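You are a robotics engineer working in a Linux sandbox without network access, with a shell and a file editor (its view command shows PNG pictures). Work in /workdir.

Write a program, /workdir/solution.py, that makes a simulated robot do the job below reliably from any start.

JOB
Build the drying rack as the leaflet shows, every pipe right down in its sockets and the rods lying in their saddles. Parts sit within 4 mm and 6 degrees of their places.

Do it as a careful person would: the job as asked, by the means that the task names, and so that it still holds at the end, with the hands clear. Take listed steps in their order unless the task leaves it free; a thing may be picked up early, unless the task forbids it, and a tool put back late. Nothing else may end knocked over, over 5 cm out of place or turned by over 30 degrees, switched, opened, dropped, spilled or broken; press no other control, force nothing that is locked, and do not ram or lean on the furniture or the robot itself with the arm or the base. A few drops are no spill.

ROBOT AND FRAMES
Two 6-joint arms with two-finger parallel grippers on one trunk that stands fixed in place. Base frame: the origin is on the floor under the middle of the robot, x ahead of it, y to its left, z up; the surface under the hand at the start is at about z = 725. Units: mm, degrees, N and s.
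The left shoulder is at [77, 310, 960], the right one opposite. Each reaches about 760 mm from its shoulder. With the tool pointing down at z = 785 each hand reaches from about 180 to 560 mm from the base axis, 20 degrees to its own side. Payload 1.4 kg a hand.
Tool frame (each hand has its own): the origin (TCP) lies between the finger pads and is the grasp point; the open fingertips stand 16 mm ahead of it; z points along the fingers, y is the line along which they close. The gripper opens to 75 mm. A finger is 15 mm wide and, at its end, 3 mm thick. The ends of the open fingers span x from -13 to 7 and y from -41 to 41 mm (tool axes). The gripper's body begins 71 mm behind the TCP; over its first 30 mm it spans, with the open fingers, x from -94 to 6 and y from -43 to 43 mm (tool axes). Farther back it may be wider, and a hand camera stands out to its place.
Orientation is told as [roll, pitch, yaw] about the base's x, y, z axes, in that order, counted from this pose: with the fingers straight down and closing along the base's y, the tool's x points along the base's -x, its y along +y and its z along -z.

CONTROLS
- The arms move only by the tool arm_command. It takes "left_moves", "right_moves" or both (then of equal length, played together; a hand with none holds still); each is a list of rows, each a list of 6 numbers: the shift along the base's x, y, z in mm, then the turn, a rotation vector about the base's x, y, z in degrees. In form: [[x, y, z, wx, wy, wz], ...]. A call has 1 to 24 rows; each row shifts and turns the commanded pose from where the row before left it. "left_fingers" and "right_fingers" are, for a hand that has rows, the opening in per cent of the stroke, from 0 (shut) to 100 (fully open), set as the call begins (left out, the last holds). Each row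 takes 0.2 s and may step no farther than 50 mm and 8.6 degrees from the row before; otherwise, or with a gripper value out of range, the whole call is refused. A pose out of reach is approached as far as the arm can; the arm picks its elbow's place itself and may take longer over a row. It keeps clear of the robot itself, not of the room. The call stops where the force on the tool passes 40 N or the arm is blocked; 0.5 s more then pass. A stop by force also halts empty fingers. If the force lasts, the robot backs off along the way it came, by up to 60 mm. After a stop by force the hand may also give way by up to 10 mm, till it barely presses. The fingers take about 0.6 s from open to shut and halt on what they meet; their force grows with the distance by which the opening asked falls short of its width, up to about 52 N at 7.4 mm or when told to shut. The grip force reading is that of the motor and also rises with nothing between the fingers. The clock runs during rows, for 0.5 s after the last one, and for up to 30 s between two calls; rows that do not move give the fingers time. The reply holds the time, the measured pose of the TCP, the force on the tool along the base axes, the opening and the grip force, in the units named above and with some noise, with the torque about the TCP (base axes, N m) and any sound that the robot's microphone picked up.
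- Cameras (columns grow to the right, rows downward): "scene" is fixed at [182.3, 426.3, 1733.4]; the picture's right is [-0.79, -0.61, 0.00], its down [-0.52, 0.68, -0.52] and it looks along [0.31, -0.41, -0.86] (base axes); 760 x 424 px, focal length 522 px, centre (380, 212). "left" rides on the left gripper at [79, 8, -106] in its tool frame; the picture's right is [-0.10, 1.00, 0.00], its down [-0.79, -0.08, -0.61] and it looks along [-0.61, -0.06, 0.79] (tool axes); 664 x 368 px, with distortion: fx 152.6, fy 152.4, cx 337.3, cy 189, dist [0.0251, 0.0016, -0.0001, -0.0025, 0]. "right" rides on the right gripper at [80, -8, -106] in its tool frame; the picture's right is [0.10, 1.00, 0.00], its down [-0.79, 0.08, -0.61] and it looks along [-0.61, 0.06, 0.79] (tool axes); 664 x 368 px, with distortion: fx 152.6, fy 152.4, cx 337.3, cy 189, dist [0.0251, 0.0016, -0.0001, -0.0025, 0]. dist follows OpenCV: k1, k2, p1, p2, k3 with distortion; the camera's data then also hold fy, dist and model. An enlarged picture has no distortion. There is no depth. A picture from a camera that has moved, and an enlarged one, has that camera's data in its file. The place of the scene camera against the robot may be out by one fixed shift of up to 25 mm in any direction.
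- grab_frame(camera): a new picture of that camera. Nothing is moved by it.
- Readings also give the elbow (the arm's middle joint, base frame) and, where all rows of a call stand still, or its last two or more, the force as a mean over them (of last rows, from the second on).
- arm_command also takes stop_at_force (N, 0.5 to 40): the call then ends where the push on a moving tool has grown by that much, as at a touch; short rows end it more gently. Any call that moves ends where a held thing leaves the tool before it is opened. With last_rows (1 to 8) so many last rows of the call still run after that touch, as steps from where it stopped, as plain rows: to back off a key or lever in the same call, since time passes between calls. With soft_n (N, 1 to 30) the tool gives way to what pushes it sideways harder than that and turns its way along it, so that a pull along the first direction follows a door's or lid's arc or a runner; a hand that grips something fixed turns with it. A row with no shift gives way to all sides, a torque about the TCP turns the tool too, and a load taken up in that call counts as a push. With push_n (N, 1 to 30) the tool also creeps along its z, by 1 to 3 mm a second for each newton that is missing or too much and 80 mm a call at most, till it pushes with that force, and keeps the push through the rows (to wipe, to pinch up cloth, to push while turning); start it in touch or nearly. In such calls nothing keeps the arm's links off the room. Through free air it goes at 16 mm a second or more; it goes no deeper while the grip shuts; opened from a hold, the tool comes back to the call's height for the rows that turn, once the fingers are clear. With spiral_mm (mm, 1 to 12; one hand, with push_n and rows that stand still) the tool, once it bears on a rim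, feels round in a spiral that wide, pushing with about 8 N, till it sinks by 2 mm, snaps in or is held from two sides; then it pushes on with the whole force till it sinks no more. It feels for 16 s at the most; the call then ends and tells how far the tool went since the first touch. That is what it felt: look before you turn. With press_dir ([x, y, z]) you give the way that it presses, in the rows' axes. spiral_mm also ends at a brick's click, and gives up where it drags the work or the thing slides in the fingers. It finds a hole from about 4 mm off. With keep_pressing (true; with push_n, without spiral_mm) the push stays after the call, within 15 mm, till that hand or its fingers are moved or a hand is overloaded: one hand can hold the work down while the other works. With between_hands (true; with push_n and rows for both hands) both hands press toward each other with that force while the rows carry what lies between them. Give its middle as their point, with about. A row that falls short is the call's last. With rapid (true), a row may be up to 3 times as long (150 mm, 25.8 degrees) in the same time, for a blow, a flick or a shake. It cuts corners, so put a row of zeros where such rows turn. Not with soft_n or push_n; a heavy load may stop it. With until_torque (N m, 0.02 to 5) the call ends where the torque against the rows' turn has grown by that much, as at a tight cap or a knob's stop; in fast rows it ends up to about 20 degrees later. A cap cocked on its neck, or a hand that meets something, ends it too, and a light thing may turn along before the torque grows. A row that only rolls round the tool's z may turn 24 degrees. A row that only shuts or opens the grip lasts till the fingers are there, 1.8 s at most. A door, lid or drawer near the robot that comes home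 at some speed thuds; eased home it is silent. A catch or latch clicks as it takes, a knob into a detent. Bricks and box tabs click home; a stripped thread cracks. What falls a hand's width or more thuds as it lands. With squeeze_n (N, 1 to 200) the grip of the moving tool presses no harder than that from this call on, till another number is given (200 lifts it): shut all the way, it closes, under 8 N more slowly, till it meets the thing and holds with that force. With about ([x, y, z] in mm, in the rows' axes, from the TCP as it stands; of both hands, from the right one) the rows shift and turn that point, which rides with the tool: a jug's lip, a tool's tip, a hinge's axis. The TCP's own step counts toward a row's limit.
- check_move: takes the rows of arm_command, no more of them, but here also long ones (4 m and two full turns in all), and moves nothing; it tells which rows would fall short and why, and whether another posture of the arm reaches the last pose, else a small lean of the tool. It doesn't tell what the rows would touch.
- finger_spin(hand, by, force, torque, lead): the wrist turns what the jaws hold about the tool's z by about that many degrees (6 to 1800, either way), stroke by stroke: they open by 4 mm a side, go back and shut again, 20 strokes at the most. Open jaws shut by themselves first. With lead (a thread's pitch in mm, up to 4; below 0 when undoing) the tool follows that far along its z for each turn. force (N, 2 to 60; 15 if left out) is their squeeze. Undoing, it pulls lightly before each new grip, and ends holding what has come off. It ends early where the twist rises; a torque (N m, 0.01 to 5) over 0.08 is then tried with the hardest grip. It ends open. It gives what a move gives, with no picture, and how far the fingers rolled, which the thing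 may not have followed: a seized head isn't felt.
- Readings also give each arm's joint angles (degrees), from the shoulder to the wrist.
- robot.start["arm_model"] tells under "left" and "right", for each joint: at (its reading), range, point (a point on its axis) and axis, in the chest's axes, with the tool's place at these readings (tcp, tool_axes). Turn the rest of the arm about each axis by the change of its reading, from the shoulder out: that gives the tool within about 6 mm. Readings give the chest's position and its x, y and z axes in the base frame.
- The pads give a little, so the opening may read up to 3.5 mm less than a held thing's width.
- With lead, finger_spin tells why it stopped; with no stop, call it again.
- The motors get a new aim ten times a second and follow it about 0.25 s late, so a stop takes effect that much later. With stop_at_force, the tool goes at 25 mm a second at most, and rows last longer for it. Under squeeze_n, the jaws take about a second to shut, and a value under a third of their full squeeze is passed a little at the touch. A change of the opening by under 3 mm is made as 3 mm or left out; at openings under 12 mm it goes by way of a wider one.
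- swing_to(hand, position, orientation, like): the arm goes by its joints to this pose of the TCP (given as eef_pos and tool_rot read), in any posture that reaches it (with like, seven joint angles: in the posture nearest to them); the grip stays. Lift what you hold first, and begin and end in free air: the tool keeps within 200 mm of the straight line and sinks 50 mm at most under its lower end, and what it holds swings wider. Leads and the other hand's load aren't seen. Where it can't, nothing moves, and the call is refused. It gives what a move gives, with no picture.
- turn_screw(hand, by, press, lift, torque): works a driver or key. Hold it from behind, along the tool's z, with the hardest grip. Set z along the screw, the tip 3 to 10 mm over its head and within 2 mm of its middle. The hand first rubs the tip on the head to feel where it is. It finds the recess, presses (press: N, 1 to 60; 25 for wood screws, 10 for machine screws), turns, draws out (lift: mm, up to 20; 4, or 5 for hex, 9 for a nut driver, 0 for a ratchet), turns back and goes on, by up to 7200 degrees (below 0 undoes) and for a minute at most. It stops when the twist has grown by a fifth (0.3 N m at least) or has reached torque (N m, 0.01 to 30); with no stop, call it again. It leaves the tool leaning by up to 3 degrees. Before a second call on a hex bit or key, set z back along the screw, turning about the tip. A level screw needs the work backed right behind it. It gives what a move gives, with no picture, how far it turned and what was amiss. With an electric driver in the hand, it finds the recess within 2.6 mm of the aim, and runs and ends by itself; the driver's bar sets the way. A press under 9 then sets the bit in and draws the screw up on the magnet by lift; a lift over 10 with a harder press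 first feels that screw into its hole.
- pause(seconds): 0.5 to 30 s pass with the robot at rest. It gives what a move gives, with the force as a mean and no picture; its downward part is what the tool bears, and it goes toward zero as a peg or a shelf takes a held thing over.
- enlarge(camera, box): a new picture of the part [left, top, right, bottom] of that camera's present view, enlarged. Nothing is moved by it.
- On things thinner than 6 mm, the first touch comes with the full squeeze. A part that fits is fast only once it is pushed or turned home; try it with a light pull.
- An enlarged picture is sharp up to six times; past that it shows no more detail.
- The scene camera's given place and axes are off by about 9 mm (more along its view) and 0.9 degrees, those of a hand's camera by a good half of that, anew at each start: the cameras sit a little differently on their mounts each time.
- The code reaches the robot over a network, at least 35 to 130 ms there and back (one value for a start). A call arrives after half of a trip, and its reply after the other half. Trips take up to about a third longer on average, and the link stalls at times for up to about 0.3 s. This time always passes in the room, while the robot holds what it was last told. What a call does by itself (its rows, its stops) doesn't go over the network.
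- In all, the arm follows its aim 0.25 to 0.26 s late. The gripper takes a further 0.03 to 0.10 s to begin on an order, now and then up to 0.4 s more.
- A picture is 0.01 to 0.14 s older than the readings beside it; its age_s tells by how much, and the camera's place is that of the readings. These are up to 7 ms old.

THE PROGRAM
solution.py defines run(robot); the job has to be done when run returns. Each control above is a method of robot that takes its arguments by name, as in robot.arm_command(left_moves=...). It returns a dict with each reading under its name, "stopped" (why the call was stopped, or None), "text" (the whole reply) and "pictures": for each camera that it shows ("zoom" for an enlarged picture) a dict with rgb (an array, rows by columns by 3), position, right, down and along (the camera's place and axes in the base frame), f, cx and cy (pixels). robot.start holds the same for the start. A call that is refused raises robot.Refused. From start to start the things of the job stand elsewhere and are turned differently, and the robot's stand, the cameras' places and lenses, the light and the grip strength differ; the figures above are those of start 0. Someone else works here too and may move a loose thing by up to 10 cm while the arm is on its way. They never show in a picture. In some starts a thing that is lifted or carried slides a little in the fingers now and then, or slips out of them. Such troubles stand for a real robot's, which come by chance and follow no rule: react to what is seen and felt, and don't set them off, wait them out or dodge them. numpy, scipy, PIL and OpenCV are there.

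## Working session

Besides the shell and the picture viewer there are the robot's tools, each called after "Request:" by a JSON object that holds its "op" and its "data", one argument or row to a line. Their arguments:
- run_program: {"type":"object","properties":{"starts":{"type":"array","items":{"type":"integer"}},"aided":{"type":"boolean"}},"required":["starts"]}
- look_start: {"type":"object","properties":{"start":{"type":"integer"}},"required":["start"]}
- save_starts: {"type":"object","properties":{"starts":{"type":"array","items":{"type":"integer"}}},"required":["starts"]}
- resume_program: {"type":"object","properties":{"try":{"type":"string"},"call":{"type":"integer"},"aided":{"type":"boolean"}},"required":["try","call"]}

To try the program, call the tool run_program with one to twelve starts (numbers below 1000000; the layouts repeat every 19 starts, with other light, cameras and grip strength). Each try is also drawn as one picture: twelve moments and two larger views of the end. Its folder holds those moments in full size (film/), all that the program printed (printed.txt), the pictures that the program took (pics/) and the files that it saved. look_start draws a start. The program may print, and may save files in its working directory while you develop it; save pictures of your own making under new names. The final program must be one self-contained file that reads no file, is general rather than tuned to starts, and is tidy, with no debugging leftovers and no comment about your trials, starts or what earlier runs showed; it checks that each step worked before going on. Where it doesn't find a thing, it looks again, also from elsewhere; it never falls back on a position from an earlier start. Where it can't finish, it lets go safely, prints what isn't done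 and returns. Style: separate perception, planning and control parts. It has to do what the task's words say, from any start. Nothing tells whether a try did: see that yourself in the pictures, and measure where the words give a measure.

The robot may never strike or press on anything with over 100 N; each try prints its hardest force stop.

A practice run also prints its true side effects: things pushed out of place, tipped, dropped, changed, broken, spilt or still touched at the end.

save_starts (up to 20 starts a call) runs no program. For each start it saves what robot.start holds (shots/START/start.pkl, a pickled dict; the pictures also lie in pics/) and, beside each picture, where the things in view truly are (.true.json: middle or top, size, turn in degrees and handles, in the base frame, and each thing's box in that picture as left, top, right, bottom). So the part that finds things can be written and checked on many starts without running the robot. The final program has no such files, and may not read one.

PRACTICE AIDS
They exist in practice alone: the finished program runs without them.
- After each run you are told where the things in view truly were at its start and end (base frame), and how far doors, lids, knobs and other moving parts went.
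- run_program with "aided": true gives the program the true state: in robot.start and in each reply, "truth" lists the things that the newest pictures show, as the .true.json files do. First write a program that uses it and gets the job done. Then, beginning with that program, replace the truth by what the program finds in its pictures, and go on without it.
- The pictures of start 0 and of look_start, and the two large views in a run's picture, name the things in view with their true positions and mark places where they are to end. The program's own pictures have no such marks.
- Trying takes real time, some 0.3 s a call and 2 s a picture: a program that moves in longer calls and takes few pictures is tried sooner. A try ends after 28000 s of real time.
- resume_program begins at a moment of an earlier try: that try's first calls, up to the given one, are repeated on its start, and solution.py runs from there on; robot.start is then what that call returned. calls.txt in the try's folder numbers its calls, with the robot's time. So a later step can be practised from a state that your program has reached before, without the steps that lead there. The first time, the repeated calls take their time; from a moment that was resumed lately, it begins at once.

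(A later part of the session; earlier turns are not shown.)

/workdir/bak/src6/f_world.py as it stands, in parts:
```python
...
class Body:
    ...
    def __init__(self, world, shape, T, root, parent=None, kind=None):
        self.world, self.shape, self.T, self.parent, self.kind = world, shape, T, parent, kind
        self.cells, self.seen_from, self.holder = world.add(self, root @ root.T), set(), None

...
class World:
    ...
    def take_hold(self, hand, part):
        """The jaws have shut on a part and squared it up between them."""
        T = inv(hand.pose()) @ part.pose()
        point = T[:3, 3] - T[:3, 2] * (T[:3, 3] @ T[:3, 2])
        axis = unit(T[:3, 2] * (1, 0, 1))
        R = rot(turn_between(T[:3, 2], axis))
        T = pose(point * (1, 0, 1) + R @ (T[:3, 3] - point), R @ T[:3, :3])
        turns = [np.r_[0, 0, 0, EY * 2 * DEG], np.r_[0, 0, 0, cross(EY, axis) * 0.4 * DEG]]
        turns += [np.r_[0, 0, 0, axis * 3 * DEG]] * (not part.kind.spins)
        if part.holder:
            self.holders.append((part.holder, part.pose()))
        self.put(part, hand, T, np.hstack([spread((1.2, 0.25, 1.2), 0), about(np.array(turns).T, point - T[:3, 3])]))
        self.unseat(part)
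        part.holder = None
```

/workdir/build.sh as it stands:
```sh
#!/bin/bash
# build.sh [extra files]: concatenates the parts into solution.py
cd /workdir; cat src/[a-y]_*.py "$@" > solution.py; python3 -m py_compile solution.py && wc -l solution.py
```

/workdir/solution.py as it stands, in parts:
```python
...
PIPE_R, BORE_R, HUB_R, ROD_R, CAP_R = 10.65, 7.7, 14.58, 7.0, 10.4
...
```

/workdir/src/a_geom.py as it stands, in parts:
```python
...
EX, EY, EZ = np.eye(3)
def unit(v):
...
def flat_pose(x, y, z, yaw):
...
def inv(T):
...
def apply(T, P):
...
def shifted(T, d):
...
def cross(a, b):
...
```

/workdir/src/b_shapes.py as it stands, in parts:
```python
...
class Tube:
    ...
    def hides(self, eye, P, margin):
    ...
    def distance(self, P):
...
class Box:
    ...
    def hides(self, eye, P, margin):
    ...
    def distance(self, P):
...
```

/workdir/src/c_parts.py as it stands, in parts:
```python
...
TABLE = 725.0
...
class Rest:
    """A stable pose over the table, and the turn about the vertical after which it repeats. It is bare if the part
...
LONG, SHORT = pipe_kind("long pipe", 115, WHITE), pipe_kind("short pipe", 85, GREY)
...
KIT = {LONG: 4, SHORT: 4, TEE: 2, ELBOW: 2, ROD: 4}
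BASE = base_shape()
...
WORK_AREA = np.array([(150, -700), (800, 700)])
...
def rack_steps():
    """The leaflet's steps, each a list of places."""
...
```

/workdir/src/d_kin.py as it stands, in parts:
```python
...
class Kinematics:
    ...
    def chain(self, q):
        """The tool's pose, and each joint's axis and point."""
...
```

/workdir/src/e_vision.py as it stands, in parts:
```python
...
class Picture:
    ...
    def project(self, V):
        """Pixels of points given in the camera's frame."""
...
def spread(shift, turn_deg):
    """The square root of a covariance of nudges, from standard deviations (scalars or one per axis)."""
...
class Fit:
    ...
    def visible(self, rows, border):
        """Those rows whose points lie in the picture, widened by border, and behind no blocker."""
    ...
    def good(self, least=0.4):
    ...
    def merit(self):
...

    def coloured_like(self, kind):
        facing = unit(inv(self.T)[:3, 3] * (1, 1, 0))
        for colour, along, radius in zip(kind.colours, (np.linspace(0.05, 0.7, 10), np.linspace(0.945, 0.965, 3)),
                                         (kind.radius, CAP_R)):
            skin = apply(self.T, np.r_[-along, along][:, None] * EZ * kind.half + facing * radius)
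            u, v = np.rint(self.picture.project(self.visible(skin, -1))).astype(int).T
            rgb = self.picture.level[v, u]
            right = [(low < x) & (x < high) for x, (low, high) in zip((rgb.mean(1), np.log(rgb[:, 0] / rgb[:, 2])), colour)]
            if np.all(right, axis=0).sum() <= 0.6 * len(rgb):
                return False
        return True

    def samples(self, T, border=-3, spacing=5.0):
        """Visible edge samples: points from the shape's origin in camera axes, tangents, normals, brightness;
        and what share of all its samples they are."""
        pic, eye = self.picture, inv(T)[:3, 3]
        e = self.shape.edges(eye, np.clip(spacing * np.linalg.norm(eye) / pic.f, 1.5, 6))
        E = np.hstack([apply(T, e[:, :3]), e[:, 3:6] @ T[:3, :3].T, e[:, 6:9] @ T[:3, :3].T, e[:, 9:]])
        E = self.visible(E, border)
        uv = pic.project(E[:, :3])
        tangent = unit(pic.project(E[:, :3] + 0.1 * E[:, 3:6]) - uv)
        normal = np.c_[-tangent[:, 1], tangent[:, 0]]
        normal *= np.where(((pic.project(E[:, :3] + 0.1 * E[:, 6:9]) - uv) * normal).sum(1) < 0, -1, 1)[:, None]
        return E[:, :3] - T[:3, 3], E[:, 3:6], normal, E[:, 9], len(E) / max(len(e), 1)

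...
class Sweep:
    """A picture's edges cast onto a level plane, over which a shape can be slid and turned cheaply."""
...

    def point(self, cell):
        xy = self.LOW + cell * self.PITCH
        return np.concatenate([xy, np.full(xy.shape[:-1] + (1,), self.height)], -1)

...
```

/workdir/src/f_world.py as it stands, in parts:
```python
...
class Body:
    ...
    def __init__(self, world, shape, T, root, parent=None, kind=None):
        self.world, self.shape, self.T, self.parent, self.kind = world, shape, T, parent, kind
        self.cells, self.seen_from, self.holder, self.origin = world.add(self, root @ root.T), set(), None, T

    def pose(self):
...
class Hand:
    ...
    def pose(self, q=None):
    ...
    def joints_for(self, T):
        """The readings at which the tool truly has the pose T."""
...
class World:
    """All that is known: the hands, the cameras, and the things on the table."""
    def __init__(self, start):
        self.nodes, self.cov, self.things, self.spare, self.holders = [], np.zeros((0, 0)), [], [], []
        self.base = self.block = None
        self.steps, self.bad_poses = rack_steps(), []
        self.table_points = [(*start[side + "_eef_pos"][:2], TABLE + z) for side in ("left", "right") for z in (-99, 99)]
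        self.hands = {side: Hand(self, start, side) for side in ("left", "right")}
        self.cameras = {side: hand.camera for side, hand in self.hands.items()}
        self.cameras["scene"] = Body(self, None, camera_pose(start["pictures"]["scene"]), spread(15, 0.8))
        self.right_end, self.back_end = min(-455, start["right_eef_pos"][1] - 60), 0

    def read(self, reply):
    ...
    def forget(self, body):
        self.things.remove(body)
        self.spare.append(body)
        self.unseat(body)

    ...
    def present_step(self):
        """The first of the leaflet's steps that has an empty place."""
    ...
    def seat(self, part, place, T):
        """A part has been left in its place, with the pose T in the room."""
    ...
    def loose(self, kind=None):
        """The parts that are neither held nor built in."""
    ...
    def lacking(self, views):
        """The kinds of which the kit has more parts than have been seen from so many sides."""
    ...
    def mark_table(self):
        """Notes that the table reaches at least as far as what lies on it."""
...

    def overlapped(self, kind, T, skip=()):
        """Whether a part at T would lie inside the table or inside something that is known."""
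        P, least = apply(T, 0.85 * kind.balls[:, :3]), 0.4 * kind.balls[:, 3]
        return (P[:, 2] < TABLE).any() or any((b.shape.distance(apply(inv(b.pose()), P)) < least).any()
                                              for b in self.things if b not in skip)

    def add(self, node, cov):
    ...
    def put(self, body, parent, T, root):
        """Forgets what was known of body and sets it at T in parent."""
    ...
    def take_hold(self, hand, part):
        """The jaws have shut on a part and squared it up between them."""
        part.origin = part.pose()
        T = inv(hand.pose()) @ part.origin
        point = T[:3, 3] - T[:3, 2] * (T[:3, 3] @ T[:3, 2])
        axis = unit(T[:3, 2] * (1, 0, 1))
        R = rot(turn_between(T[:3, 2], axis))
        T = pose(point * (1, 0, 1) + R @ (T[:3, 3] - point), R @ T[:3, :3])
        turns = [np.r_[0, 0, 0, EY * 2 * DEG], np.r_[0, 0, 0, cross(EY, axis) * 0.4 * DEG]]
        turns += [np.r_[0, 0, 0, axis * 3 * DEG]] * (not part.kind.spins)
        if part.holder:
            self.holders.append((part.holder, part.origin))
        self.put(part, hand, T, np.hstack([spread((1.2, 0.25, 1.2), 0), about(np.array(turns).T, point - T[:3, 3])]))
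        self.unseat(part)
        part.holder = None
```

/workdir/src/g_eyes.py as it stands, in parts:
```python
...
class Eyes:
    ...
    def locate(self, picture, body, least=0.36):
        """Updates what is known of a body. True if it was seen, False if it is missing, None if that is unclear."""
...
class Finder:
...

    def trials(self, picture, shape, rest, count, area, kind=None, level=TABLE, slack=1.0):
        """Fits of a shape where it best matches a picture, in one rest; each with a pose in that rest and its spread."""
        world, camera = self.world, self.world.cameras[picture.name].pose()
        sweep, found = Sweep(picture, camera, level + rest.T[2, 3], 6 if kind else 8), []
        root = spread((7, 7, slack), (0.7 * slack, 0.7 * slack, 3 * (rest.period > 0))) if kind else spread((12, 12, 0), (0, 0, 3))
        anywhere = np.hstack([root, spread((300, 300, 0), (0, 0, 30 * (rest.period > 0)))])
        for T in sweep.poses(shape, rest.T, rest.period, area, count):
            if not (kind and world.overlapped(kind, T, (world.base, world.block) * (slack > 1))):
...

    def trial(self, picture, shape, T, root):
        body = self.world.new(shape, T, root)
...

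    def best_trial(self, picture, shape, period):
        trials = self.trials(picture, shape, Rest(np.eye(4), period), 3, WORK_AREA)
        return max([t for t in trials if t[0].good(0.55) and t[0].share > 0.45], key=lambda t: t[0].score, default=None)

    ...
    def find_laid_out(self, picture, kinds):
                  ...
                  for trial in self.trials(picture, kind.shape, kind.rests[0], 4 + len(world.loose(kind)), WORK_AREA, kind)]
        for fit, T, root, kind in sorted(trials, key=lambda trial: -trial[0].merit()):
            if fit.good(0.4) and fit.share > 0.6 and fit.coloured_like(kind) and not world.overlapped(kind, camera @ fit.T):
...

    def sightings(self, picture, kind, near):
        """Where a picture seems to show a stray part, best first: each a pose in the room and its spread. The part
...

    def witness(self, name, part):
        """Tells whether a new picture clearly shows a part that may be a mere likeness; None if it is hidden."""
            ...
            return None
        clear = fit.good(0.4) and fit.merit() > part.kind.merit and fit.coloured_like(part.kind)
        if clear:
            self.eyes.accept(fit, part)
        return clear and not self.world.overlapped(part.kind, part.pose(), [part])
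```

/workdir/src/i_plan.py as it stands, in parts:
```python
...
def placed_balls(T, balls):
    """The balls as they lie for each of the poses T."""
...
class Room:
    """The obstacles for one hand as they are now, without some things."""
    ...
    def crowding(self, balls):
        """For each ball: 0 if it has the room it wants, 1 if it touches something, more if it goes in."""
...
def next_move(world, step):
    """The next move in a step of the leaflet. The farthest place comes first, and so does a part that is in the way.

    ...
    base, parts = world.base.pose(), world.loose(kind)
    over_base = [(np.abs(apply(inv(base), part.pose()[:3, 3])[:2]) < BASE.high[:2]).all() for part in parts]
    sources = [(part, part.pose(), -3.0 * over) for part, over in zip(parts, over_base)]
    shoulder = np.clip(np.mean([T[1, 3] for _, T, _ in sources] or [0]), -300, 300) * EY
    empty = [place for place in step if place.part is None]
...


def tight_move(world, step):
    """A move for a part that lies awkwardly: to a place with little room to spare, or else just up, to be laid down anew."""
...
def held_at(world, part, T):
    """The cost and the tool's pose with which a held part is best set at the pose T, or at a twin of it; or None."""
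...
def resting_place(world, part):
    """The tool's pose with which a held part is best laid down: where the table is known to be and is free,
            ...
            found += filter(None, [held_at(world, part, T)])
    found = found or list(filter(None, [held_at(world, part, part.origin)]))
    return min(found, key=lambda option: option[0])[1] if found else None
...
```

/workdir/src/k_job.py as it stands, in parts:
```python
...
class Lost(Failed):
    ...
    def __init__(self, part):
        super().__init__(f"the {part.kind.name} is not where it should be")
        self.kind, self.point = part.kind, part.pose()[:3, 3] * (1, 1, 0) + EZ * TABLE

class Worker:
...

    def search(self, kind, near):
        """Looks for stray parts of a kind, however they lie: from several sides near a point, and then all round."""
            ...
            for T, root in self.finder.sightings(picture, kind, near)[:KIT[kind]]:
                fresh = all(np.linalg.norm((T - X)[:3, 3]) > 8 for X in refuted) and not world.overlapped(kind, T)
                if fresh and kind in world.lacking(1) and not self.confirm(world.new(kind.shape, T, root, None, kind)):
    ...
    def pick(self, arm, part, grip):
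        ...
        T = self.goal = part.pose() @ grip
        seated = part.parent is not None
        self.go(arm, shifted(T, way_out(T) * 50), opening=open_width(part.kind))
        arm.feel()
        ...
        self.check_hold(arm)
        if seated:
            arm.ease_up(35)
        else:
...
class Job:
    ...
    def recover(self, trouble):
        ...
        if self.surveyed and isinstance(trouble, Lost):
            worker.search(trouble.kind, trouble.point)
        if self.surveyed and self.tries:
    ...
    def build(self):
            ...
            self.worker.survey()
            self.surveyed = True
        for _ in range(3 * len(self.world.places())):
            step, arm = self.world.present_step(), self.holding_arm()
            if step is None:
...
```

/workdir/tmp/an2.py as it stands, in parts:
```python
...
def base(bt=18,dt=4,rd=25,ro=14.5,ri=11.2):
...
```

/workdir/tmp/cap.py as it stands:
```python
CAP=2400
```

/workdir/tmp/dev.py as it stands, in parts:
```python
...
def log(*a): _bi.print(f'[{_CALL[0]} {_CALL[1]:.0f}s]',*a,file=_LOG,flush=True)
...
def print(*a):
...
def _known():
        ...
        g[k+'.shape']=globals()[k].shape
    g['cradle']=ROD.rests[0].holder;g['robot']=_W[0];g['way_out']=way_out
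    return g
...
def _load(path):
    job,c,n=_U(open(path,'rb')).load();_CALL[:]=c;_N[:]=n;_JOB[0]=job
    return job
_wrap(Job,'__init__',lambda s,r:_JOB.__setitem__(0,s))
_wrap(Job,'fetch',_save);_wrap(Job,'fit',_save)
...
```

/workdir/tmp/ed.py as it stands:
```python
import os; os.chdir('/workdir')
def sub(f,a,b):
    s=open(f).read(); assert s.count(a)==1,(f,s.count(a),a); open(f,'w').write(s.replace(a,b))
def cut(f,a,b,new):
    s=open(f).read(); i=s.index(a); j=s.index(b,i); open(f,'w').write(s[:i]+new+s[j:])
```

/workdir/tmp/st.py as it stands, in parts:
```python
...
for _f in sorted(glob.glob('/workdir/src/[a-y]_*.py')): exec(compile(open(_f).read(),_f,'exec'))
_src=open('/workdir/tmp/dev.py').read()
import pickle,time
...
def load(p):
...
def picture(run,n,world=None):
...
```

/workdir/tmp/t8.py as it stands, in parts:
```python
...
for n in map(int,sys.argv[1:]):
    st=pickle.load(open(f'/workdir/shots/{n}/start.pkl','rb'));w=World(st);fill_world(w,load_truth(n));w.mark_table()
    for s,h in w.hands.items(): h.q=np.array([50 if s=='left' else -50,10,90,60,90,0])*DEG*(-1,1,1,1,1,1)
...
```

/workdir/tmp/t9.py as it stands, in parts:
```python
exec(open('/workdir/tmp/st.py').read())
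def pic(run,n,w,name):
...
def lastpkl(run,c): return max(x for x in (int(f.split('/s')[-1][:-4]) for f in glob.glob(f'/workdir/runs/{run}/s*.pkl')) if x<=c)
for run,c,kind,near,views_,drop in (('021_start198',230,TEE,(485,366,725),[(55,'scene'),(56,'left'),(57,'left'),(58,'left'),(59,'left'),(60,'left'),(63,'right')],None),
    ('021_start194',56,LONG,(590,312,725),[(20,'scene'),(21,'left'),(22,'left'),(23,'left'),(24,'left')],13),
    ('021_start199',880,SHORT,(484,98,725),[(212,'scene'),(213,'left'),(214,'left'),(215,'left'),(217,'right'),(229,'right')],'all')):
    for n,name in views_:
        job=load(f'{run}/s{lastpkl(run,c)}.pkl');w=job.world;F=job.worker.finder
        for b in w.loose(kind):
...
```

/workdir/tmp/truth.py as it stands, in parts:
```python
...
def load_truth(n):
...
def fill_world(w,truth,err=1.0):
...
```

```bash
cd /workdir && cat > /tmp/e.py <<'EOF'
exec(open('/workdir/tmp/ed.py').read())
sub('src/e_vision.py','''    def point(self, cell):''','''    def mask(self, blockers):
        """Ignores the edges of these things, each a shape, its pose in the camera's frame and a margin."""
        cells = np.stack(np.meshgrid(*[np.arange(0.5, n, 2) for n in self.SIZE]), -1)
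        shown, hidden = self.shown(cells), np.zeros(cells.shape[:2], bool)
        V = apply(inv(self.camera), self.point(cells[shown]))
        hidden[shown] = np.any([shape.hides(inv(T)[:3, 3], apply(inv(T), V), margin + 2) for shape, T, margin in blockers], 0)
        self.miss[:, hidden.repeat(2, 0).repeat(2, 1)] = 70

    def point(self, cell):''')
cut('src/g_eyes.py','    def trials(','    def trial(','''    def trials(self, picture, shape, poses, root):
        """Fits of a shape at each of the poses; each with that pose and a spread that lets it lie anywhere."""
        anywhere = np.hstack([root, spread((300, 300, 0), (0, 0, 30))])
        return [(self.trial(picture, shape, T, root), T, anywhere) for T in poses]

    def sweep(self, picture, height, tolerance):
        return Sweep(picture, self.world.cameras[picture.name].pose(), height, tolerance)

''')
sub('src/g_eyes.py','''        trials = self.trials(picture, shape, Rest(np.eye(4), period), 3, WORK_AREA)
''','''        poses = self.sweep(picture, TABLE, 8).poses(shape, np.eye(4), period, WORK_AREA, 3)
        trials = self.trials(picture, shape, poses, spread((12, 12, 0), (0, 0, 3)))
''')
cut('src/g_eyes.py','''        world, camera = self.world, self.world.cameras[picture.name].pose()
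        trials = [(*trial, kind)''','        for fit, T, root, kind in','''        world, camera, trials = self.world, self.world.cameras[picture.name].pose(), []
        for kind in kinds:
            rest, count = kind.rests[0], 4 + len(world.loose(kind))
            poses = self.sweep(picture, TABLE + rest.T[2, 3], 6).poses(kind.shape, rest.T, rest.period, WORK_AREA, count)
            poses = [T for T in poses if not world.overlapped(kind, T)]
            trials += [(*trial, kind) for trial in self.trials(picture, kind.shape, poses, spread((7, 7, 1), (1, 1, 3)))]
''')
cut('src/g_eyes.py','    def sightings(','    def witness(','''    def stray_poses(self, picture, kind, near, places):
        """Poses that match a picture's unexplained edges: on the table or on low things, or, near a point, on the rack."""
        world, close = self.world, near[:2] + np.array([[-130], [130]])
        blockers, poses = self.eyes.blockers(picture.name, [world.base, world.block]), []
        searches = [(rest, TABLE + 10 + rest.T[2, 3], [(close, 4), (WORK_AREA, 4)]) for rest in kind.rests if rest.bare]
        if kind not in (LONG, SHORT):
            searches += [(kind.rests[0], height, [(close, 3)]) for height in [TABLE + 50] + [T[2, 3] for T in places[:1]]]
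        for rest, height, areas in searches:
            sweep = self.sweep(picture, height, 6)
            sweep.mask(blockers)
            for T in itertools.chain(*[sweep.poses(kind.shape, rest.T, rest.period, *area) for area in areas]):
                if all(np.abs((T - X)[:3] * (15, 15, 15, 1)).max() > 5 for X in poses):
                    poses.append(T)
        return poses

    def sightings(self, picture, kind, near):
        """Where a picture seems to show a stray part, best first: each a pose in the room and its spread."""
        world, camera = self.world, self.world.cameras[picture.name].pose()
        places = [world.base.pose() @ place.T for place in world.present_step() or [] if place.kind is kind and not place.part]
        fits = [self.trial(picture, kind.shape, T, spread(4, 3)) for T in places + world.origins[kind][-1:]]
        fits += [self.trial(picture, kind.shape, T, spread((7, 7, 9), (6, 6, 3)))
                 for T in self.stray_poses(picture, kind, near, places)]
        found = []
        for fit in sorted(fits, key=lambda fit: -fit.merit() - 0.2 * fit.share):
            T = camera @ fit.T
            sight = unit(T[:3, 3] - camera[:3, 3])
            taken = [X for X, _ in found] + [body.pose() for body in world.things if body.kind is kind]
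            if (fit.merit() > 0.9 * kind.merit and fit.good(0.36) and fit.share > 0.35 and fit.coloured_like(kind)
                    and not world.overlapped(kind, shifted(T, EZ * 4))
                    and all(np.linalg.norm(cross((T - X)[:3, 3], sight)) > 10 for X in taken)):
                found.append((T, np.c_[spread(4, 4), np.r_[sight * 14, 0, 0, 0]]))
        return found

''')
sub('src/g_eyes.py','''    def overlapped''' if 0 else 'return clear and not self.world.overlapped(part.kind, part.pose(), [part])','return clear and not self.world.overlapped(part.kind, shifted(part.pose(), EZ * 2), [part])')
sub('src/k_job.py',"for X in refuted) and not world.overlapped(kind, T)","for X in refuted)")
sub('src/f_world.py',"self.steps, self.bad_poses = rack_steps(), []","self.steps, self.bad_poses, self.origins = rack_steps(), [], {kind: [] for kind in KIT}")
sub('src/f_world.py',"self.cells, self.seen_from, self.holder, self.origin = world.add(self, root @ root.T), set(), None, T","self.cells, self.seen_from, self.holder = world.add(self, root @ root.T), set(), None")
sub('src/f_world.py','''        part.origin = part.pose()
        T = inv(hand.pose()) @ part.origin
''','''        self.origins[part.kind].append(part.pose())
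        T = inv(hand.pose()) @ part.pose()
''')
sub('src/f_world.py',"self.holders.append((part.holder, part.origin))","self.holders.append((part.holder, part.pose()))")
sub('src/i_plan.py',"held_at(world, part, part.origin)","held_at(world, part, world.origins[part.kind][-1])")
sub('tmp/st.py',"    return job\n","    if not hasattr(job.world,'origins'): job.world.origins={k:[] for k in KIT}\n    return job\n")
sub('tmp/dev.py',"g['cradle']=","g['cradle']=") 
EOF
python3 /tmp/e.py && ./build.sh && timeout 400 python3 tmp/t9.py; grep -a "PICK" runs/021_start194/log.txt | head -2
```

```text
2297 solution.py
198 55 scene 5.8s  | [489. 382. 755.] ax[ 0.8  -0.59  0.07] m0.79 sh1.0
198 56 left 5.3s  | [489. 381. 756.] ax[ 0.81 -0.59  0.07] m0.72 sh1.0
198 57 left 4.9s  | [489. 382. 755.] ax[ 0.81 -0.59  0.08] m0.72 sh1.0
198 58 left 4.3s  | [489. 381. 756.] ax[ 0.81 -0.59  0.08] m0.66 sh0.9
198 59 left 5.6s  | [490. 383. 755.] ax[ 0.81 -0.59  0.08] m0.75 sh1.0
198 60 left 4.3s  | [489. 382. 756.] ax[ 0.8  -0.59  0.07] m0.73 sh1.0
198 63 right 5.1s 
194 20 scene 2.5s 
194 21 left 2.1s 
194 22 left 2.2s 
194 23 left 2.3s 
194 24 left 2.1s  | [587. 375. 796.] ax[ 0. -0.  1.] m0.82 sh0.5
199 212 scene 2.2s 
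199 213 left 1.9s 
199 214 left 2.3s 
199 215 left 2.2s 
199 217 right 1.8s 
199 229 right 1.4s 
[28 88s] PICK left long pipe#13 [611.9 374.3 794.5] lean 40 grip [19.8 -0.  28.2] 
[55 158s] PICK left long pipe#11 [551.3 383.8 794.6] lean 40 grip [-3. -0.  1.] 
```

```bash
cd /workdir && cat > tmp/t10.py <<'EOF'
exec(open('/workdir/tmp/t9.py').read().split('for run,c,kind')[0])
ims=[]
for run,c,kind,T,views_,drop in (('021_start194',56,LONG,pose((587,375,795)),[(20,'scene'),(21,'left'),(22,'left'),(23,'left')],13),('021_start199',880,SHORT,None,[(212,'scene')],'all')):
    for n,name in views_:
        job=load(f'{run}/s{lastpkl(run,c)}.pkl');w=job.world;F=job.worker.finder
        for b in w.loose(kind):
            if T is None and np.linalg.norm(b.pose()[:2,3]-(541,131))<20: T=b.pose()
            if drop=='all' or w.nodes.index(b)==drop: w.forget(b)
        p=pic(run,n,w,name);F.eyes.locate(p,w.base)
        if T is None: print('no pose');continue
        f=F.trial(p,kind.shape,T,spread(4,3));print(n,f'{f.score:.2f} {f.weakest:.2f} n{f.count} sh{f.share:.2f}',f.coloured_like(kind),T[:3,3],[np.linalg.norm((X-T)[:3,3]).round() for X in F.stray_poses(p,kind,T[:3,3]*(1,1,0)+EZ*TABLE,[])])
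        u=p.project(f.T[:3,3]).astype(int);im=p.rgb.copy()
        for q in p.project(f.samples(f.T)[0]+f.T[:3,3]): cv2.circle(im,(int(q[0]),int(q[1])),1,(255,0,255),-1)
        im=cv2.copyMakeBorder(im,80,80,80,80,cv2.BORDER_CONSTANT);ims.append(cv2.resize(im[u[1]:u[1]+160,u[0]:u[0]+160],(260,260)))
cv2.imwrite('/tmp/m.png',np.hstack(ims)[...,::-1])
EOF
timeout 200 python3 tmp/t10.py
```

```text
20 0.73 0.70 n62 sh0.91 False [587. 375. 795.] [np.float64(4.0), np.float64(50.0), np.float64(19.0), np.float64(32.0), np.float64(11.0), np.float64(100.0), np.float64(99.0), np.float64(86.0), np.float64(62.0), np.float64(426.0), np.float64(414.0)]
21 0.85 0.78 n50 sh0.75 False [587. 375. 795.] [np.float64(6.0), np.float64(39.0), np.float64(67.0), np.float64(28.0), np.float64(4.0), np.float64(175.0), np.float64(19.0), np.float64(34.0), np.float64(52.0), np.float64(471.0), np.float64(201.0), np.float64(386.0), np.float64(262.0)]
22 0.83 0.77 n49 sh0.72 False [587. 375. 795.] [np.float64(9.0), np.float64(44.0), np.float64(32.0), np.float64(67.0), np.float64(4.0), np.float64(60.0), np.float64(48.0), np.float64(37.0), np.float64(54.0), np.float64(93.0), np.float64(137.0), np.float64(470.0), np.float64(201.0), np.float64(440.0), np.float64(493.0)]
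23 0.00 0.00 n0 sh0.00 False [587. 375. 795.] [np.float64(240.0), np.float64(253.0), np.float64(217.0), np.float64(69.0), np.float64(162.0), np.float64(125.0), np.float64(265.0), np.float64(256.0), np.float64(448.0), np.float64(471.0)]Traceback (most recent call last):
  File "/workdir/tmp/t10.py", line 14, in <module>
    im=cv2.copyMakeBorder(im,80,80,80,80,cv2.BORDER_CONSTANT);ims.append(cv2.resize(im[u[1]:u[1]+160,u[0]:u[0]+160],(260,260)))
                                                                         ~~~~~~~~~~^^^^^^^^^^^^^^^^^^^^^^^^^^^^^^^^^^^^^^^^^^^
cv2.error: OpenCV(4.12.0) /io/opencv/modules/imgproc/src/resize.cpp:4208: error: (-215:Assertion failed) !ssize.empty() in function 'resize'
```

View /tmp/m.png

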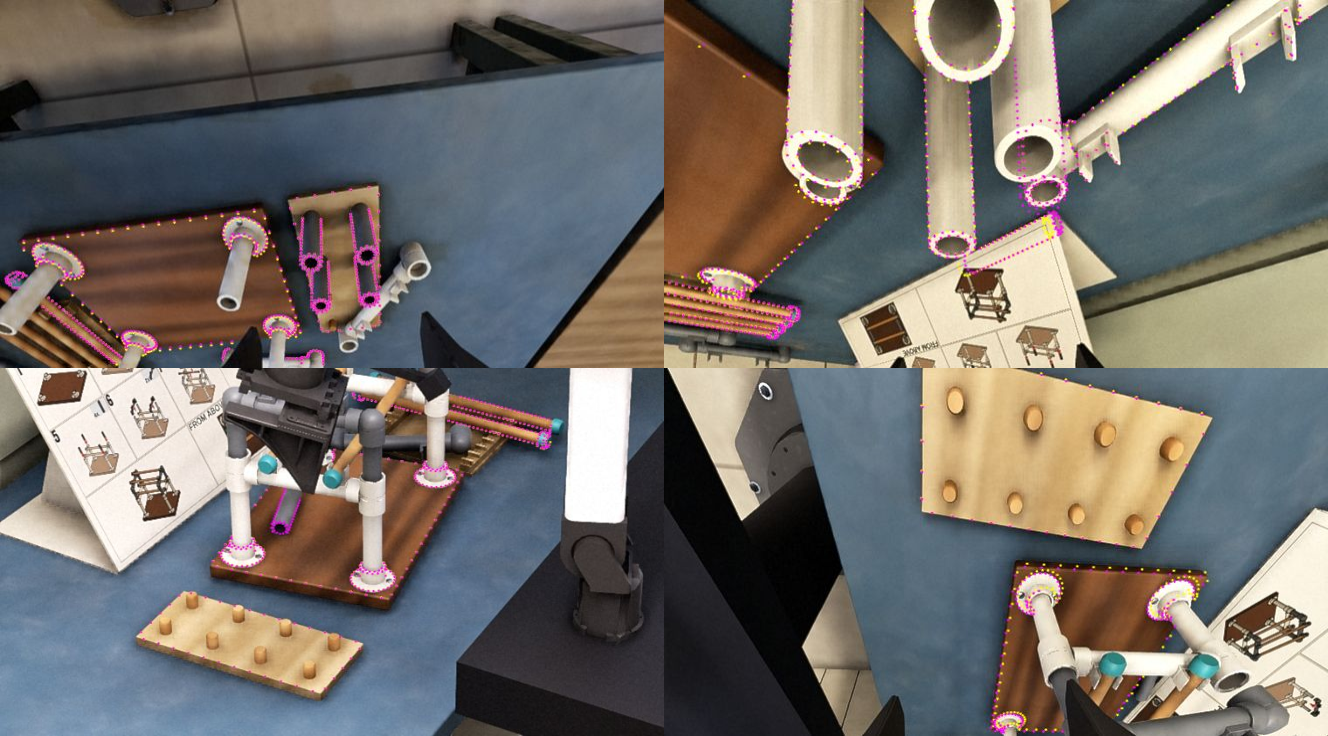

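```bash
cd /workdir && cat > /tmp/e.py <<'EOF'
exec(open('/workdir/tmp/ed.py').read())
sub('src/e_vision.py','''    def coloured_like(''','''    def shows(self, kind, share=1.0):
        """Whether this is a part of that kind: by its shape alone, or by shape and colour. share lowers the bar."""
        return self.good(0.38) and self.share > 0.35 and (
            self.merit() > kind.merit + 0.13 or self.merit() > share * kind.merit and self.coloured_like(kind))

    def coloured_like(''')
sub('src/g_eyes.py','''            if (fit.merit() > 0.9 * kind.merit and fit.good(0.36) and fit.share > 0.35 and fit.coloured_like(kind)
                    and not world.overlapped(kind, shifted(T, EZ * 4))
''','''            if (fit.shows(kind, 0.9) and not world.overlapped(kind, shifted(T, EZ * 4))
''')
sub('src/g_eyes.py','clear = fit.good(0.4) and fit.merit() > part.kind.merit and fit.coloured_like(part.kind)','clear = fit.shows(part.kind)')
EOF
python3 /tmp/e.py; cat > tmp/t11.py <<'EOF'
from lib import *
rng=np.random.default_rng(int(sys.argv[1]));t00=time.time()
for n in map(int,sys.argv[2:]):
    st=pickle.load(open(f'/workdir/shots/{n}/start.pkl','rb'));w=World(st);fill_world(w,load_truth(n));w.mark_table()
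    out=f'{n}:'
    for step in w.steps:
        kind=step[0].kind
        for place in step[:-1] if 0 else []: pass
        keep=step[rng.integers(len(step))]
        for place in step:
            if place is not keep: w.seat(w.loose(kind)[0],place,w.base.pose()@place.T)
        part=w.loose(kind)[0];T0=part.pose();others=[b for b in w.loose(kind) if b is not part]
        for b in others: b.kind0=b.kind;b.kind=None
        out+=' | '+kind.name[:3]
        for rest in [r for r in kind.rests if r.bare and (r.period>0)]:
            for _ in range(50):
                xy=T0[:2,3]+((w.base.pose()@keep.T)[:2,3]-T0[:2,3])*rng.uniform(0,.6)+rng.normal(size=2)*50
                T=flat_pose(*xy,TABLE,rng.uniform(0,6.3))@rest.T
                inb=np.abs(apply(inv(w.base.pose()),apply(T,kind.balls[:,:3]))[:,:2])<(150,110)
                if inb.all(): T=shifted(T,EZ*20)
                room=Room(w,'left',[part],floor=0,other_arm=False)
                if room.crowding(placed_balls(shifted(T,EZ*1),kind.balls)).max()<.97: break
            w.put(part,None,T,spread(1,1));t=time.time()
            m=next_move(w,step);tag='N'
            if m is None: m=tight_move(w,step);tag='t' if m and m.place else 'U' if m else 'FAIL'
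            out+=f' {"side" if rest.period>4 else ""}{tag}{m.cost:.0f}' if m else f' {"side" if rest.period>4 else ""}FAIL{xy.round()}'
            if m and m.part.parent: out+='*'
            if tag=='U':
                h=w.hands[m.side];q=h.q;h.q=h.joints_for(m.part.pose()@m.grip);w.take_hold(h,m.part);h.q=q
                r=resting_place(w,part)
                if r is None: out+='>none'
                else:
                    w.put(part,None,r@part.T,spread(1,1));m=next_move(w,step) or tight_move(w,step);out+=f'>{part.T[2,3]-TABLE:.0f}>'+('FAIL' if m is None else f'{m.cost:.0f}' if m.place else 'U')
        for b in others: b.kind=b.kind0
        w.seat(part,keep,w.base.pose()@keep.T)
    print(out,'%.0fs'%(time.time()-t00),flush=True)
EOF
cd tmp; (timeout 170 python3 t11.py 1 0 1 2 3 4 5 6 7 8 > /tmp/o1 2>&1 &  timeout 170 python3 t11.py 2 9 10 11 12 13 14 15 16 17 18 > /tmp/o2 2>&1; wait); cat /tmp/o1 /tmp/o2
```

```text
0: | lon FAIL[705.  58.] | tee N1 sideN11* | rod t2 | sho FAIL[542.  31.] | elb N1 sideU1>15>11 | rod t7 24s
1: | lon t11 | tee N0 sideN10* | rod t3 | sho N7 | elb N4* sideFAIL[541. -45.] | rod t2 34s
2: | lon t6 | tee N0 sideN10* | rod FAIL[420.   7.] | sho t7 | elb N0 sideN10* | rod t2 44s
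3: | lon t4 | tee N1 sidet6 | rod t5 | sho FAIL[417.  86.] | elb N0 sideN10* | rod t3 59s
4: | lon t6 | tee N1 sideU1>15>U | rod t4 | sho FAIL[505. 171.] | elb N4* sideN8 | rod t4 78s
5: | lon t2 | tee N0 sideN11* | rod t3 | sho FAIL[392.  98.] | elb N0 sideN8* | rod t2 89s
6: | lon U1>58>4 | tee N7* sidet6 | rod t1 | sho t5 | elb N8* sideU2>15>15 | rod t3 99s
7: | lon N2* | tee N0 sidet6 | rod t1 | sho t11 | elb N2 sideN10* | rod t4 109s
8: | lon t4 | tee N0 sidet9 | rod t1 | sho FAIL[464. 206.] | elb N3 sideN9 | rod t3 119s
9: | lon t4 | tee N0 sideN10* | rod FAIL[ 455. -229.] | sho t6 | elb N1 sideN7 | rod t2 14s
10: | lon FAIL[492. 103.] | tee N0 sideN11* | rod t1 | sho t2 | elb N0 sideN11* | rod t1 26s
11: | lon t7 | tee N0 sideN11* | rod t2 | sho t14 | elb N7* sideN8 | rod t3 36s
12: | lon FAIL[697.  23.] | tee N2 sideN10* | rod t4 | sho FAIL[565. -47.] | elb N0 sideU1>15>11 | rod t2 54s
13: | lon t3 | tee N0 sideN11* | rod t2 | sho FAIL[422. 178.] | elb N1 sideN9* | rod t3 64s
14: | lon N12* | tee N2 sideN12* | rod t2 | sho N8 | elb N2 sideN10* | rod t1 74s
15: | lon t4 | tee N0 sidet6 | rod t2 | sho t3 | elb N2 sideN9 | rod t2 85s
16: | lon t5 | tee N0 sideN11* | rod t2 | sho t7 | elb N6* sideN7 | rod t4 96s
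17: | lon U3>58>4 | tee N6* sideN8 | rod t3 | sho N10 | elb N1 sideN14* | rod t4 105s
18: | lon t7 | tee N0 sideN9* | rod t1 | sho FAIL[378.  73.] | elb N2 sidet7 | rod t1 117s
```

```bash
cd /workdir && cat > /tmp/e.py <<'EOF'
exec(open('/workdir/tmp/ed.py').read())
sub('src/f_world.py','''    def overlapped(self, kind, T, skip=()):''','''    def over_base(self, part):
        return bool((np.abs(apply(inv(self.base.pose()), part.pose()[:3, 3])[:2]) < BASE.high[:2]).all())

    def overlapped(self, kind, T, skip=()):''')
sub('src/f_world.py','''        return (P[:, 2] < TABLE).any() or any((b.shape.distance(apply(inv(b.pose()), P)) < least).any()
                                              for b in self.things if b not in skip)''','''        return P[:, 2].min() < TABLE - 8 or any((b.shape.distance(apply(inv(b.pose()), P)) < least).any()
                                                for b in self.things if b not in skip)''')
sub('src/f_world.py','''        self.things.remove(body)
''','''        if body.kind and body.holder and len(body.seen_from) > 1:
            self.holders.append((body.holder, body.pose()))
        self.things.remove(body)
''')
sub('src/i_plan.py','''    over_base = [(np.abs(apply(inv(base), part.pose()[:3, 3])[:2]) < BASE.high[:2]).all() for part in parts]
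    sources = [(part, part.pose(), -3.0 * over) for part, over in zip(parts, over_base)]
''','''    sources = [(part, part.pose(), -3.0 * world.over_base(part)) for part in parts]
''')
sub('src/k_job.py',"        seated = part.parent is not None\n","")
sub('src/k_job.py',"        if seated:\n","        if self.world.over_base(part):\n")
sub('src/k_job.py','''    def search(self, kind, near):''','''    def search_all(self, near):
        for kind in self.world.lacking(1):
            self.search(kind, near)

    def search(self, kind, near):''')
sub('src/k_job.py',"worker.search(trouble.kind, trouble.point)","worker.search_all(trouble.point)")
sub('src/k_job.py',"self.kind, self.point = part.kind, part","self.point = part")
sub('src/k_job.py','''            self.surveyed = True
''','''            self.surveyed = True
            self.worker.search_all(self.world.base.pose()[:3, 3])
''')
EOF
python3 /tmp/e.py; ./build.sh; cd tmp; (timeout 280 python3 t8.py 0 1 2 3 4 5 6 7 8 > /tmp/o1 2>&1 &  timeout 280 python3 t8.py 9 10 11 12 13 14 15 16 17 18 > /tmp/o2 2>&1; wait); cat /tmp/o1 /tmp/o2 | sed -E 's/\[\[[^]]*\] [0-9]+s\]//g'; timeout 100 python3 t9.py | cut -c1-120 | sed -n 8,20p
```

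```text
2309 solution.py
0: | r3.1 l1.0 l1.4 l1.3 | l2.9 l0.8 | r1.2 r1.2 | r2.3 l1.3 l2.1 l0.2 | r6.0 *l6.3 r1.0 | r1.6 r1.6 18s
1: | r1.7 l0.8 l0.8 l0.1 | l2.1 l1.2 | r1.4 r0.7 | r1.9 l0.8 l0.8 l0.1 | r3.8 r0.4 | r2.1 r1.1 5s
2: | l1.8 l0.8 l0.4 l0.4 | l2.1 l0.1 | r1.2 r0.7 | l2.2 l1.3 l0.2 l0.1 | r4.4 r0.4 | r1.6 r1.2 5s
3: | l1.2 l0.1 l0.3 l0.1 | l1.2 l0.1 | r0.6 r0.5 | l1.5 l0.2 l0.9 l0.1 | r1.6 r0.1 | r1.0 r1.1 6s
4: | l1.3 l0.4 l0.5 l0.8 | l1.4 l3.1 | r1.9 r1.2 | l1.4 l0.8 l0.2 l0.1 | r3.3 *l3.3 r0.8 | r2.6 r2.9 5s
5: | l1.3 l0.2 l0.1 l0.1 | l0.8 l0.1 | r1.1 r0.7 | l1.4 l0.6 l0.4 l0.1 | r4.2 r0.4 | r1.6 r1.5 11s
6: | l2.1 l1.7 l0.4 l0.7 | l6.1 l5.4 | l0.8 l0.9 | l2.6 l2.1 l0.1 l0.1 | l7.7 r3.4 | l1.3 l1.7 5s
7: | l0.8 l0.1 l0.3 l0.4 | l0.4 l0.1 | l1.3 r0.9 | l0.9 l0.1 l0.1 l0.1 | r2.5 *l3.3 r1.2 | r1.8 r1.4 5s
8: | l0.8 l0.1 l0.1 l0.1 | l0.4 l1.7 | r1.6 r0.9 | l1.2 l0.3 l0.3 l0.1 | r2.9 *l3.2 r1.1 | r2.0 r1.4 6s
9: | l1.3 l0.1 l0.1 l0.1 | l0.9 l1.6 | r1.7 r1.1 | l1.5 l0.4 l0.4 l0.1 | r3.5 *l3.5 r0.8 | r2.3 r1.6 9s
10: | l2.1 l0.9 l0.1 l0.1 | l2.6 l0.1 | r1.3 r0.7 | r2.2 l1.3 l0.1 l0.1 | r4.3 r0.4 | r2.0 r1.1 11s
11: | l4.0 l1.3 l1.7 l1.8 | l5.2 l1.1 | r1.2 r0.9 | r2.9 l1.7 l0.9 l0.3 | r6.3 *r6.3 r0.8 | r1.6 r1.3 5s
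12: | r2.4 l1.7 l1.6 l1.3 | l3.3 *r3.9 l1.3 | r1.0 r0.7 | r0.8 r2.1 r2.0 l0.4 | r2.0 r1.3 | r1.3 r1.1 5s
13: | l0.8 l0.3 l0.1 l0.1 | l1.0 l0.2 | r1.7 r1.2 | l1.3 l0.4 l0.1 l0.1 | r3.6 *l3.7 r1.1 | r2.2 r1.6 5s
14: | l0.8 l0.2 l0.2 l0.1 | l0.9 l0.9 | r0.6 r0.5 | l1.2 l0.7 l0.2 l0.3 | r1.5 r2.7 | r0.9 r0.9 5s
15: | l0.1 l0.1 l0.1 l0.3 | l0.1 l0.3 | l0.7 r0.6 | l0.5 l0.1 l0.2 l0.2 | r4.0 *l6.5 r4.5 | r1.4 r1.0 14s
16: | l2.9 l1.0 l1.3 l1.4 | r1.3 l0.4 | l2.4 r1.6 | l3.6 l1.3 l0.8 l0.1 | r5.1 *l5.2 r1.4 | r3.0 r2.0 5s
17: | l2.5 l2.1 l0.2 l0.8 | l5.9 *l5.9 l0.4 | r2.6 r1.6 | l3.9 l2.4 l0.1 l0.1 | r8.1 *l8.5 r1.8 | r3.1 r2.0 6s
18: | l1.3 l0.1 l0.1 l0.1 | l1.0 l0.1 | r0.7 r0.6 | l1.4 l0.4 l0.6 l0.1 | r2.4 r0.1 | r1.1 r0.9 6s
194 20 scene 2.6s  | [585. 365. 802.] ax[-0.01 -0.01  1.  ] m0.74 sh1.0
194 21 left 2.0s  | [588. 373. 796.] ax[-0.  0.  1.] m0.80 sh0.8
194 22 left 1.9s  | [587. 374. 796.] ax[0.02 0.   1.  ] m0.77 sh0.8 | [497. -84. 745.] ax[-1.   -0.01 -0.02] m0.70 sh0.7
194 23 left 2.0s  | [496. -88. 751.] ax[-1.  0. -0.] m0.76 sh1.0
194 24 left 2.0s  | [587. 375. 796.] ax[ 0. -0.  1.] m0.82 sh0.5
199 212 scene 2.0s 
199 213 left 1.7s 
199 214 left 1.9s 
199 215 left 1.9s  | [377. 383. 744.] ax[-1.   -0.01 -0.03] m0.68 sh0.6
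199 217 right 1.7s 
199 229 right 1.2s 
```

```bash
cd /workdir && cat > tmp/t10.py <<'EOF'
exec(open('/workdir/tmp/t9.py').read().split('for run,c,kind')[0])
ims=[]
for run,c,kind,near,views_,drop in (('021_start194',56,LONG,(590,312,725),[(20,'scene'),(22,'left'),(23,'left')],13),('021_start199',880,SHORT,(484,98,725),[(215,'left')],'all')):
    for n,name in views_:
        job=load(f'{run}/s{lastpkl(run,c)}.pkl');w=job.world;F=job.worker.finder
        for b in w.loose(kind):
            if drop=='all' or w.nodes.index(b)==drop: w.forget(b)
        p=pic(run,n,w,name);F.eyes.locate(p,w.base)
        for T,root in F.sightings(p,kind,np.array(near)):
            f=F.trial(p,kind.shape,T,root)
            facing=unit(inv(f.T)[:3,3]*(1,1,0));al=np.linspace(.05,.7,10);skin=apply(f.T,np.r_[-al,al][:,None]*EZ*kind.half+facing*kind.radius)
            u,v=np.rint(p.project(f.visible(skin,-1))).astype(int).T;rgb=p.level[v,u]
            print(n,T[:3,3],f'{f.score:.2f} {f.weakest:.2f} n{f.count}',np.percentile(rgb.mean(1),[20,50,80]),np.percentile(np.log(rgb[:,0]/rgb[:,2]),[20,50,80]))
            u=p.project(f.T[:3,3]).astype(int);im=p.rgb.copy()
            for q in p.project(f.samples(f.T)[0]+f.T[:3,3]): cv2.circle(im,(int(q[0]),int(q[1])),0,(255,0,255),-1)
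            im=cv2.copyMakeBorder(im,60,60,60,60,cv2.BORDER_CONSTANT);ims.append(cv2.resize(im[u[1]:u[1]+120,u[0]:u[0]+120],(260,260)))
cv2.imwrite('/tmp/m.png',np.hstack(ims)[...,::-1])
EOF
timeout 200 python3 tmp/t10.py
```

```text
20 [585.16 365.09 802.07] 0.74 0.73 n68 [0.42 0.43 0.46] [0.2  0.24 0.29]
22 [586.92 373.74 795.55] 0.78 0.73 n51 [0.5  0.51 0.53] [0.3 0.3 0.3]
22 [497.38 -84.15 744.77] 0.76 0.53 n50 [0.14 0.2  0.27] [0.87 1.05 1.47]
23 [496.43 -87.78 750.77] 0.76 0.76 n48 [0.23 0.29 0.31] [1.13 1.21 1.44]
215 [377.19 382.93 743.96] 0.73 0.56 n34 [0.72 0.92 0.94] [0.17 0.25 0.43]
```

View /tmp/m.png

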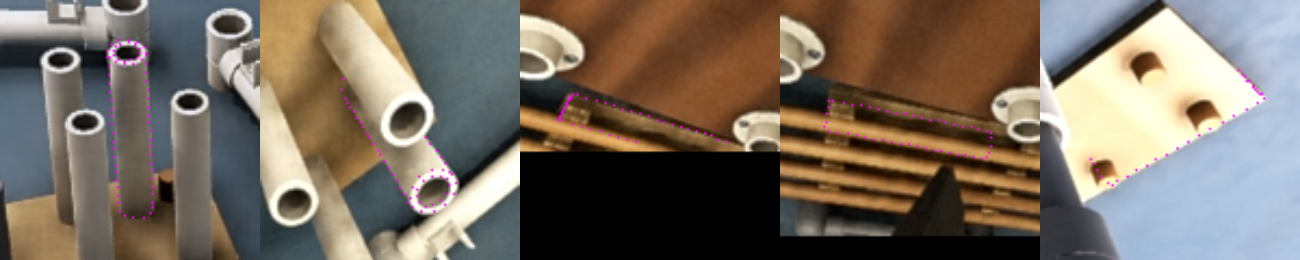

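```bash
cd /workdir && cat > /tmp/e.py <<'EOF'
exec(open('/workdir/tmp/ed.py').read())
cut('src/e_vision.py','    def shows(','    def samples(','''    def shows(self, kind, share=1.0):
        """Whether this is a part of that kind; the clearer its shape, the more shade is allowed. share lowers the bar."""
        return (self.good(0.38) and self.share > 0.35 and self.merit() > share * kind.merit
                and self.coloured_like(kind, np.clip((self.merit() - kind.merit) / 0.12, 0, 1)))

    def coloured_like(self, kind, slack=0.0):
        facing = unit(inv(self.T)[:3, 3] * (1, 1, 0))
        patches = [(np.linspace(0.05, 0.7, 10), kind.radius), (np.linspace(0.945, 0.965, 3), CAP_R)]
        for ((dark, light), (blue, red)), (along, radius) in zip(kind.colours, patches):
            skin = apply(self.T, np.r_[-along, along][:, None] * EZ * kind.half + facing * radius)
            u, v = np.rint(self.picture.project(self.visible(skin, -1))).astype(int).T
            rgb = self.picture.level[v, u]
            brightness, hue = rgb.mean(1), np.log(rgb[:, 0] / rgb[:, 2])
            right = (dark * (1 - 0.5 * slack) < brightness) & (brightness < light)
            right &= (blue - 0.2 * slack < hue) & (hue < red + 0.2 * slack)
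            if right.sum() <= 0.6 * len(rgb):
                return False
        return True

''')
EOF
python3 /tmp/e.py; timeout 100 python3 tmp/t9.py | cut -c1-120 | grep "|"; echo "CAP=2600;REAL=3300" > tmp/cap.py; ./build.sh tmp/dev.py tmp/cap.py; python3 -m pyflakes solution.py 2>/dev/null | head; cp -r src bak/src8
```

```text
198 55 scene 6.1s  | [489. 382. 755.] ax[ 0.8  -0.59  0.07] m0.79 sh1.0
198 56 left 4.6s  | [489. 381. 756.] ax[ 0.81 -0.59  0.07] m0.72 sh1.0
198 57 left 4.9s  | [489. 382. 755.] ax[ 0.81 -0.59  0.08] m0.72 sh1.0
198 58 left 4.1s  | [489. 381. 756.] ax[ 0.81 -0.59  0.08] m0.66 sh0.9
198 59 left 5.9s  | [490. 383. 755.] ax[ 0.81 -0.59  0.08] m0.75 sh1.0
198 60 left 4.3s  | [489. 382. 756.] ax[ 0.8  -0.59  0.07] m0.73 sh1.0 | [632. 305. 758.] ax[ 0.92 -0.38  0.03] m0.51 sh
194 20 scene 2.6s  | [585. 365. 802.] ax[-0.01 -0.01  1.  ] m0.74 sh1.0 | [360. 717. 747.] ax[-1.    0.01 -0.01] m0.63 s
194 21 left 2.2s  | [588. 373. 796.] ax[-0.  0.  1.] m0.80 sh0.8
194 22 left 2.0s  | [587. 374. 796.] ax[0.02 0.   1.  ] m0.77 sh0.8
194 24 left 2.0s  | [587. 375. 796.] ax[ 0. -0.  1.] m0.82 sh0.5
2412 solution.py
```

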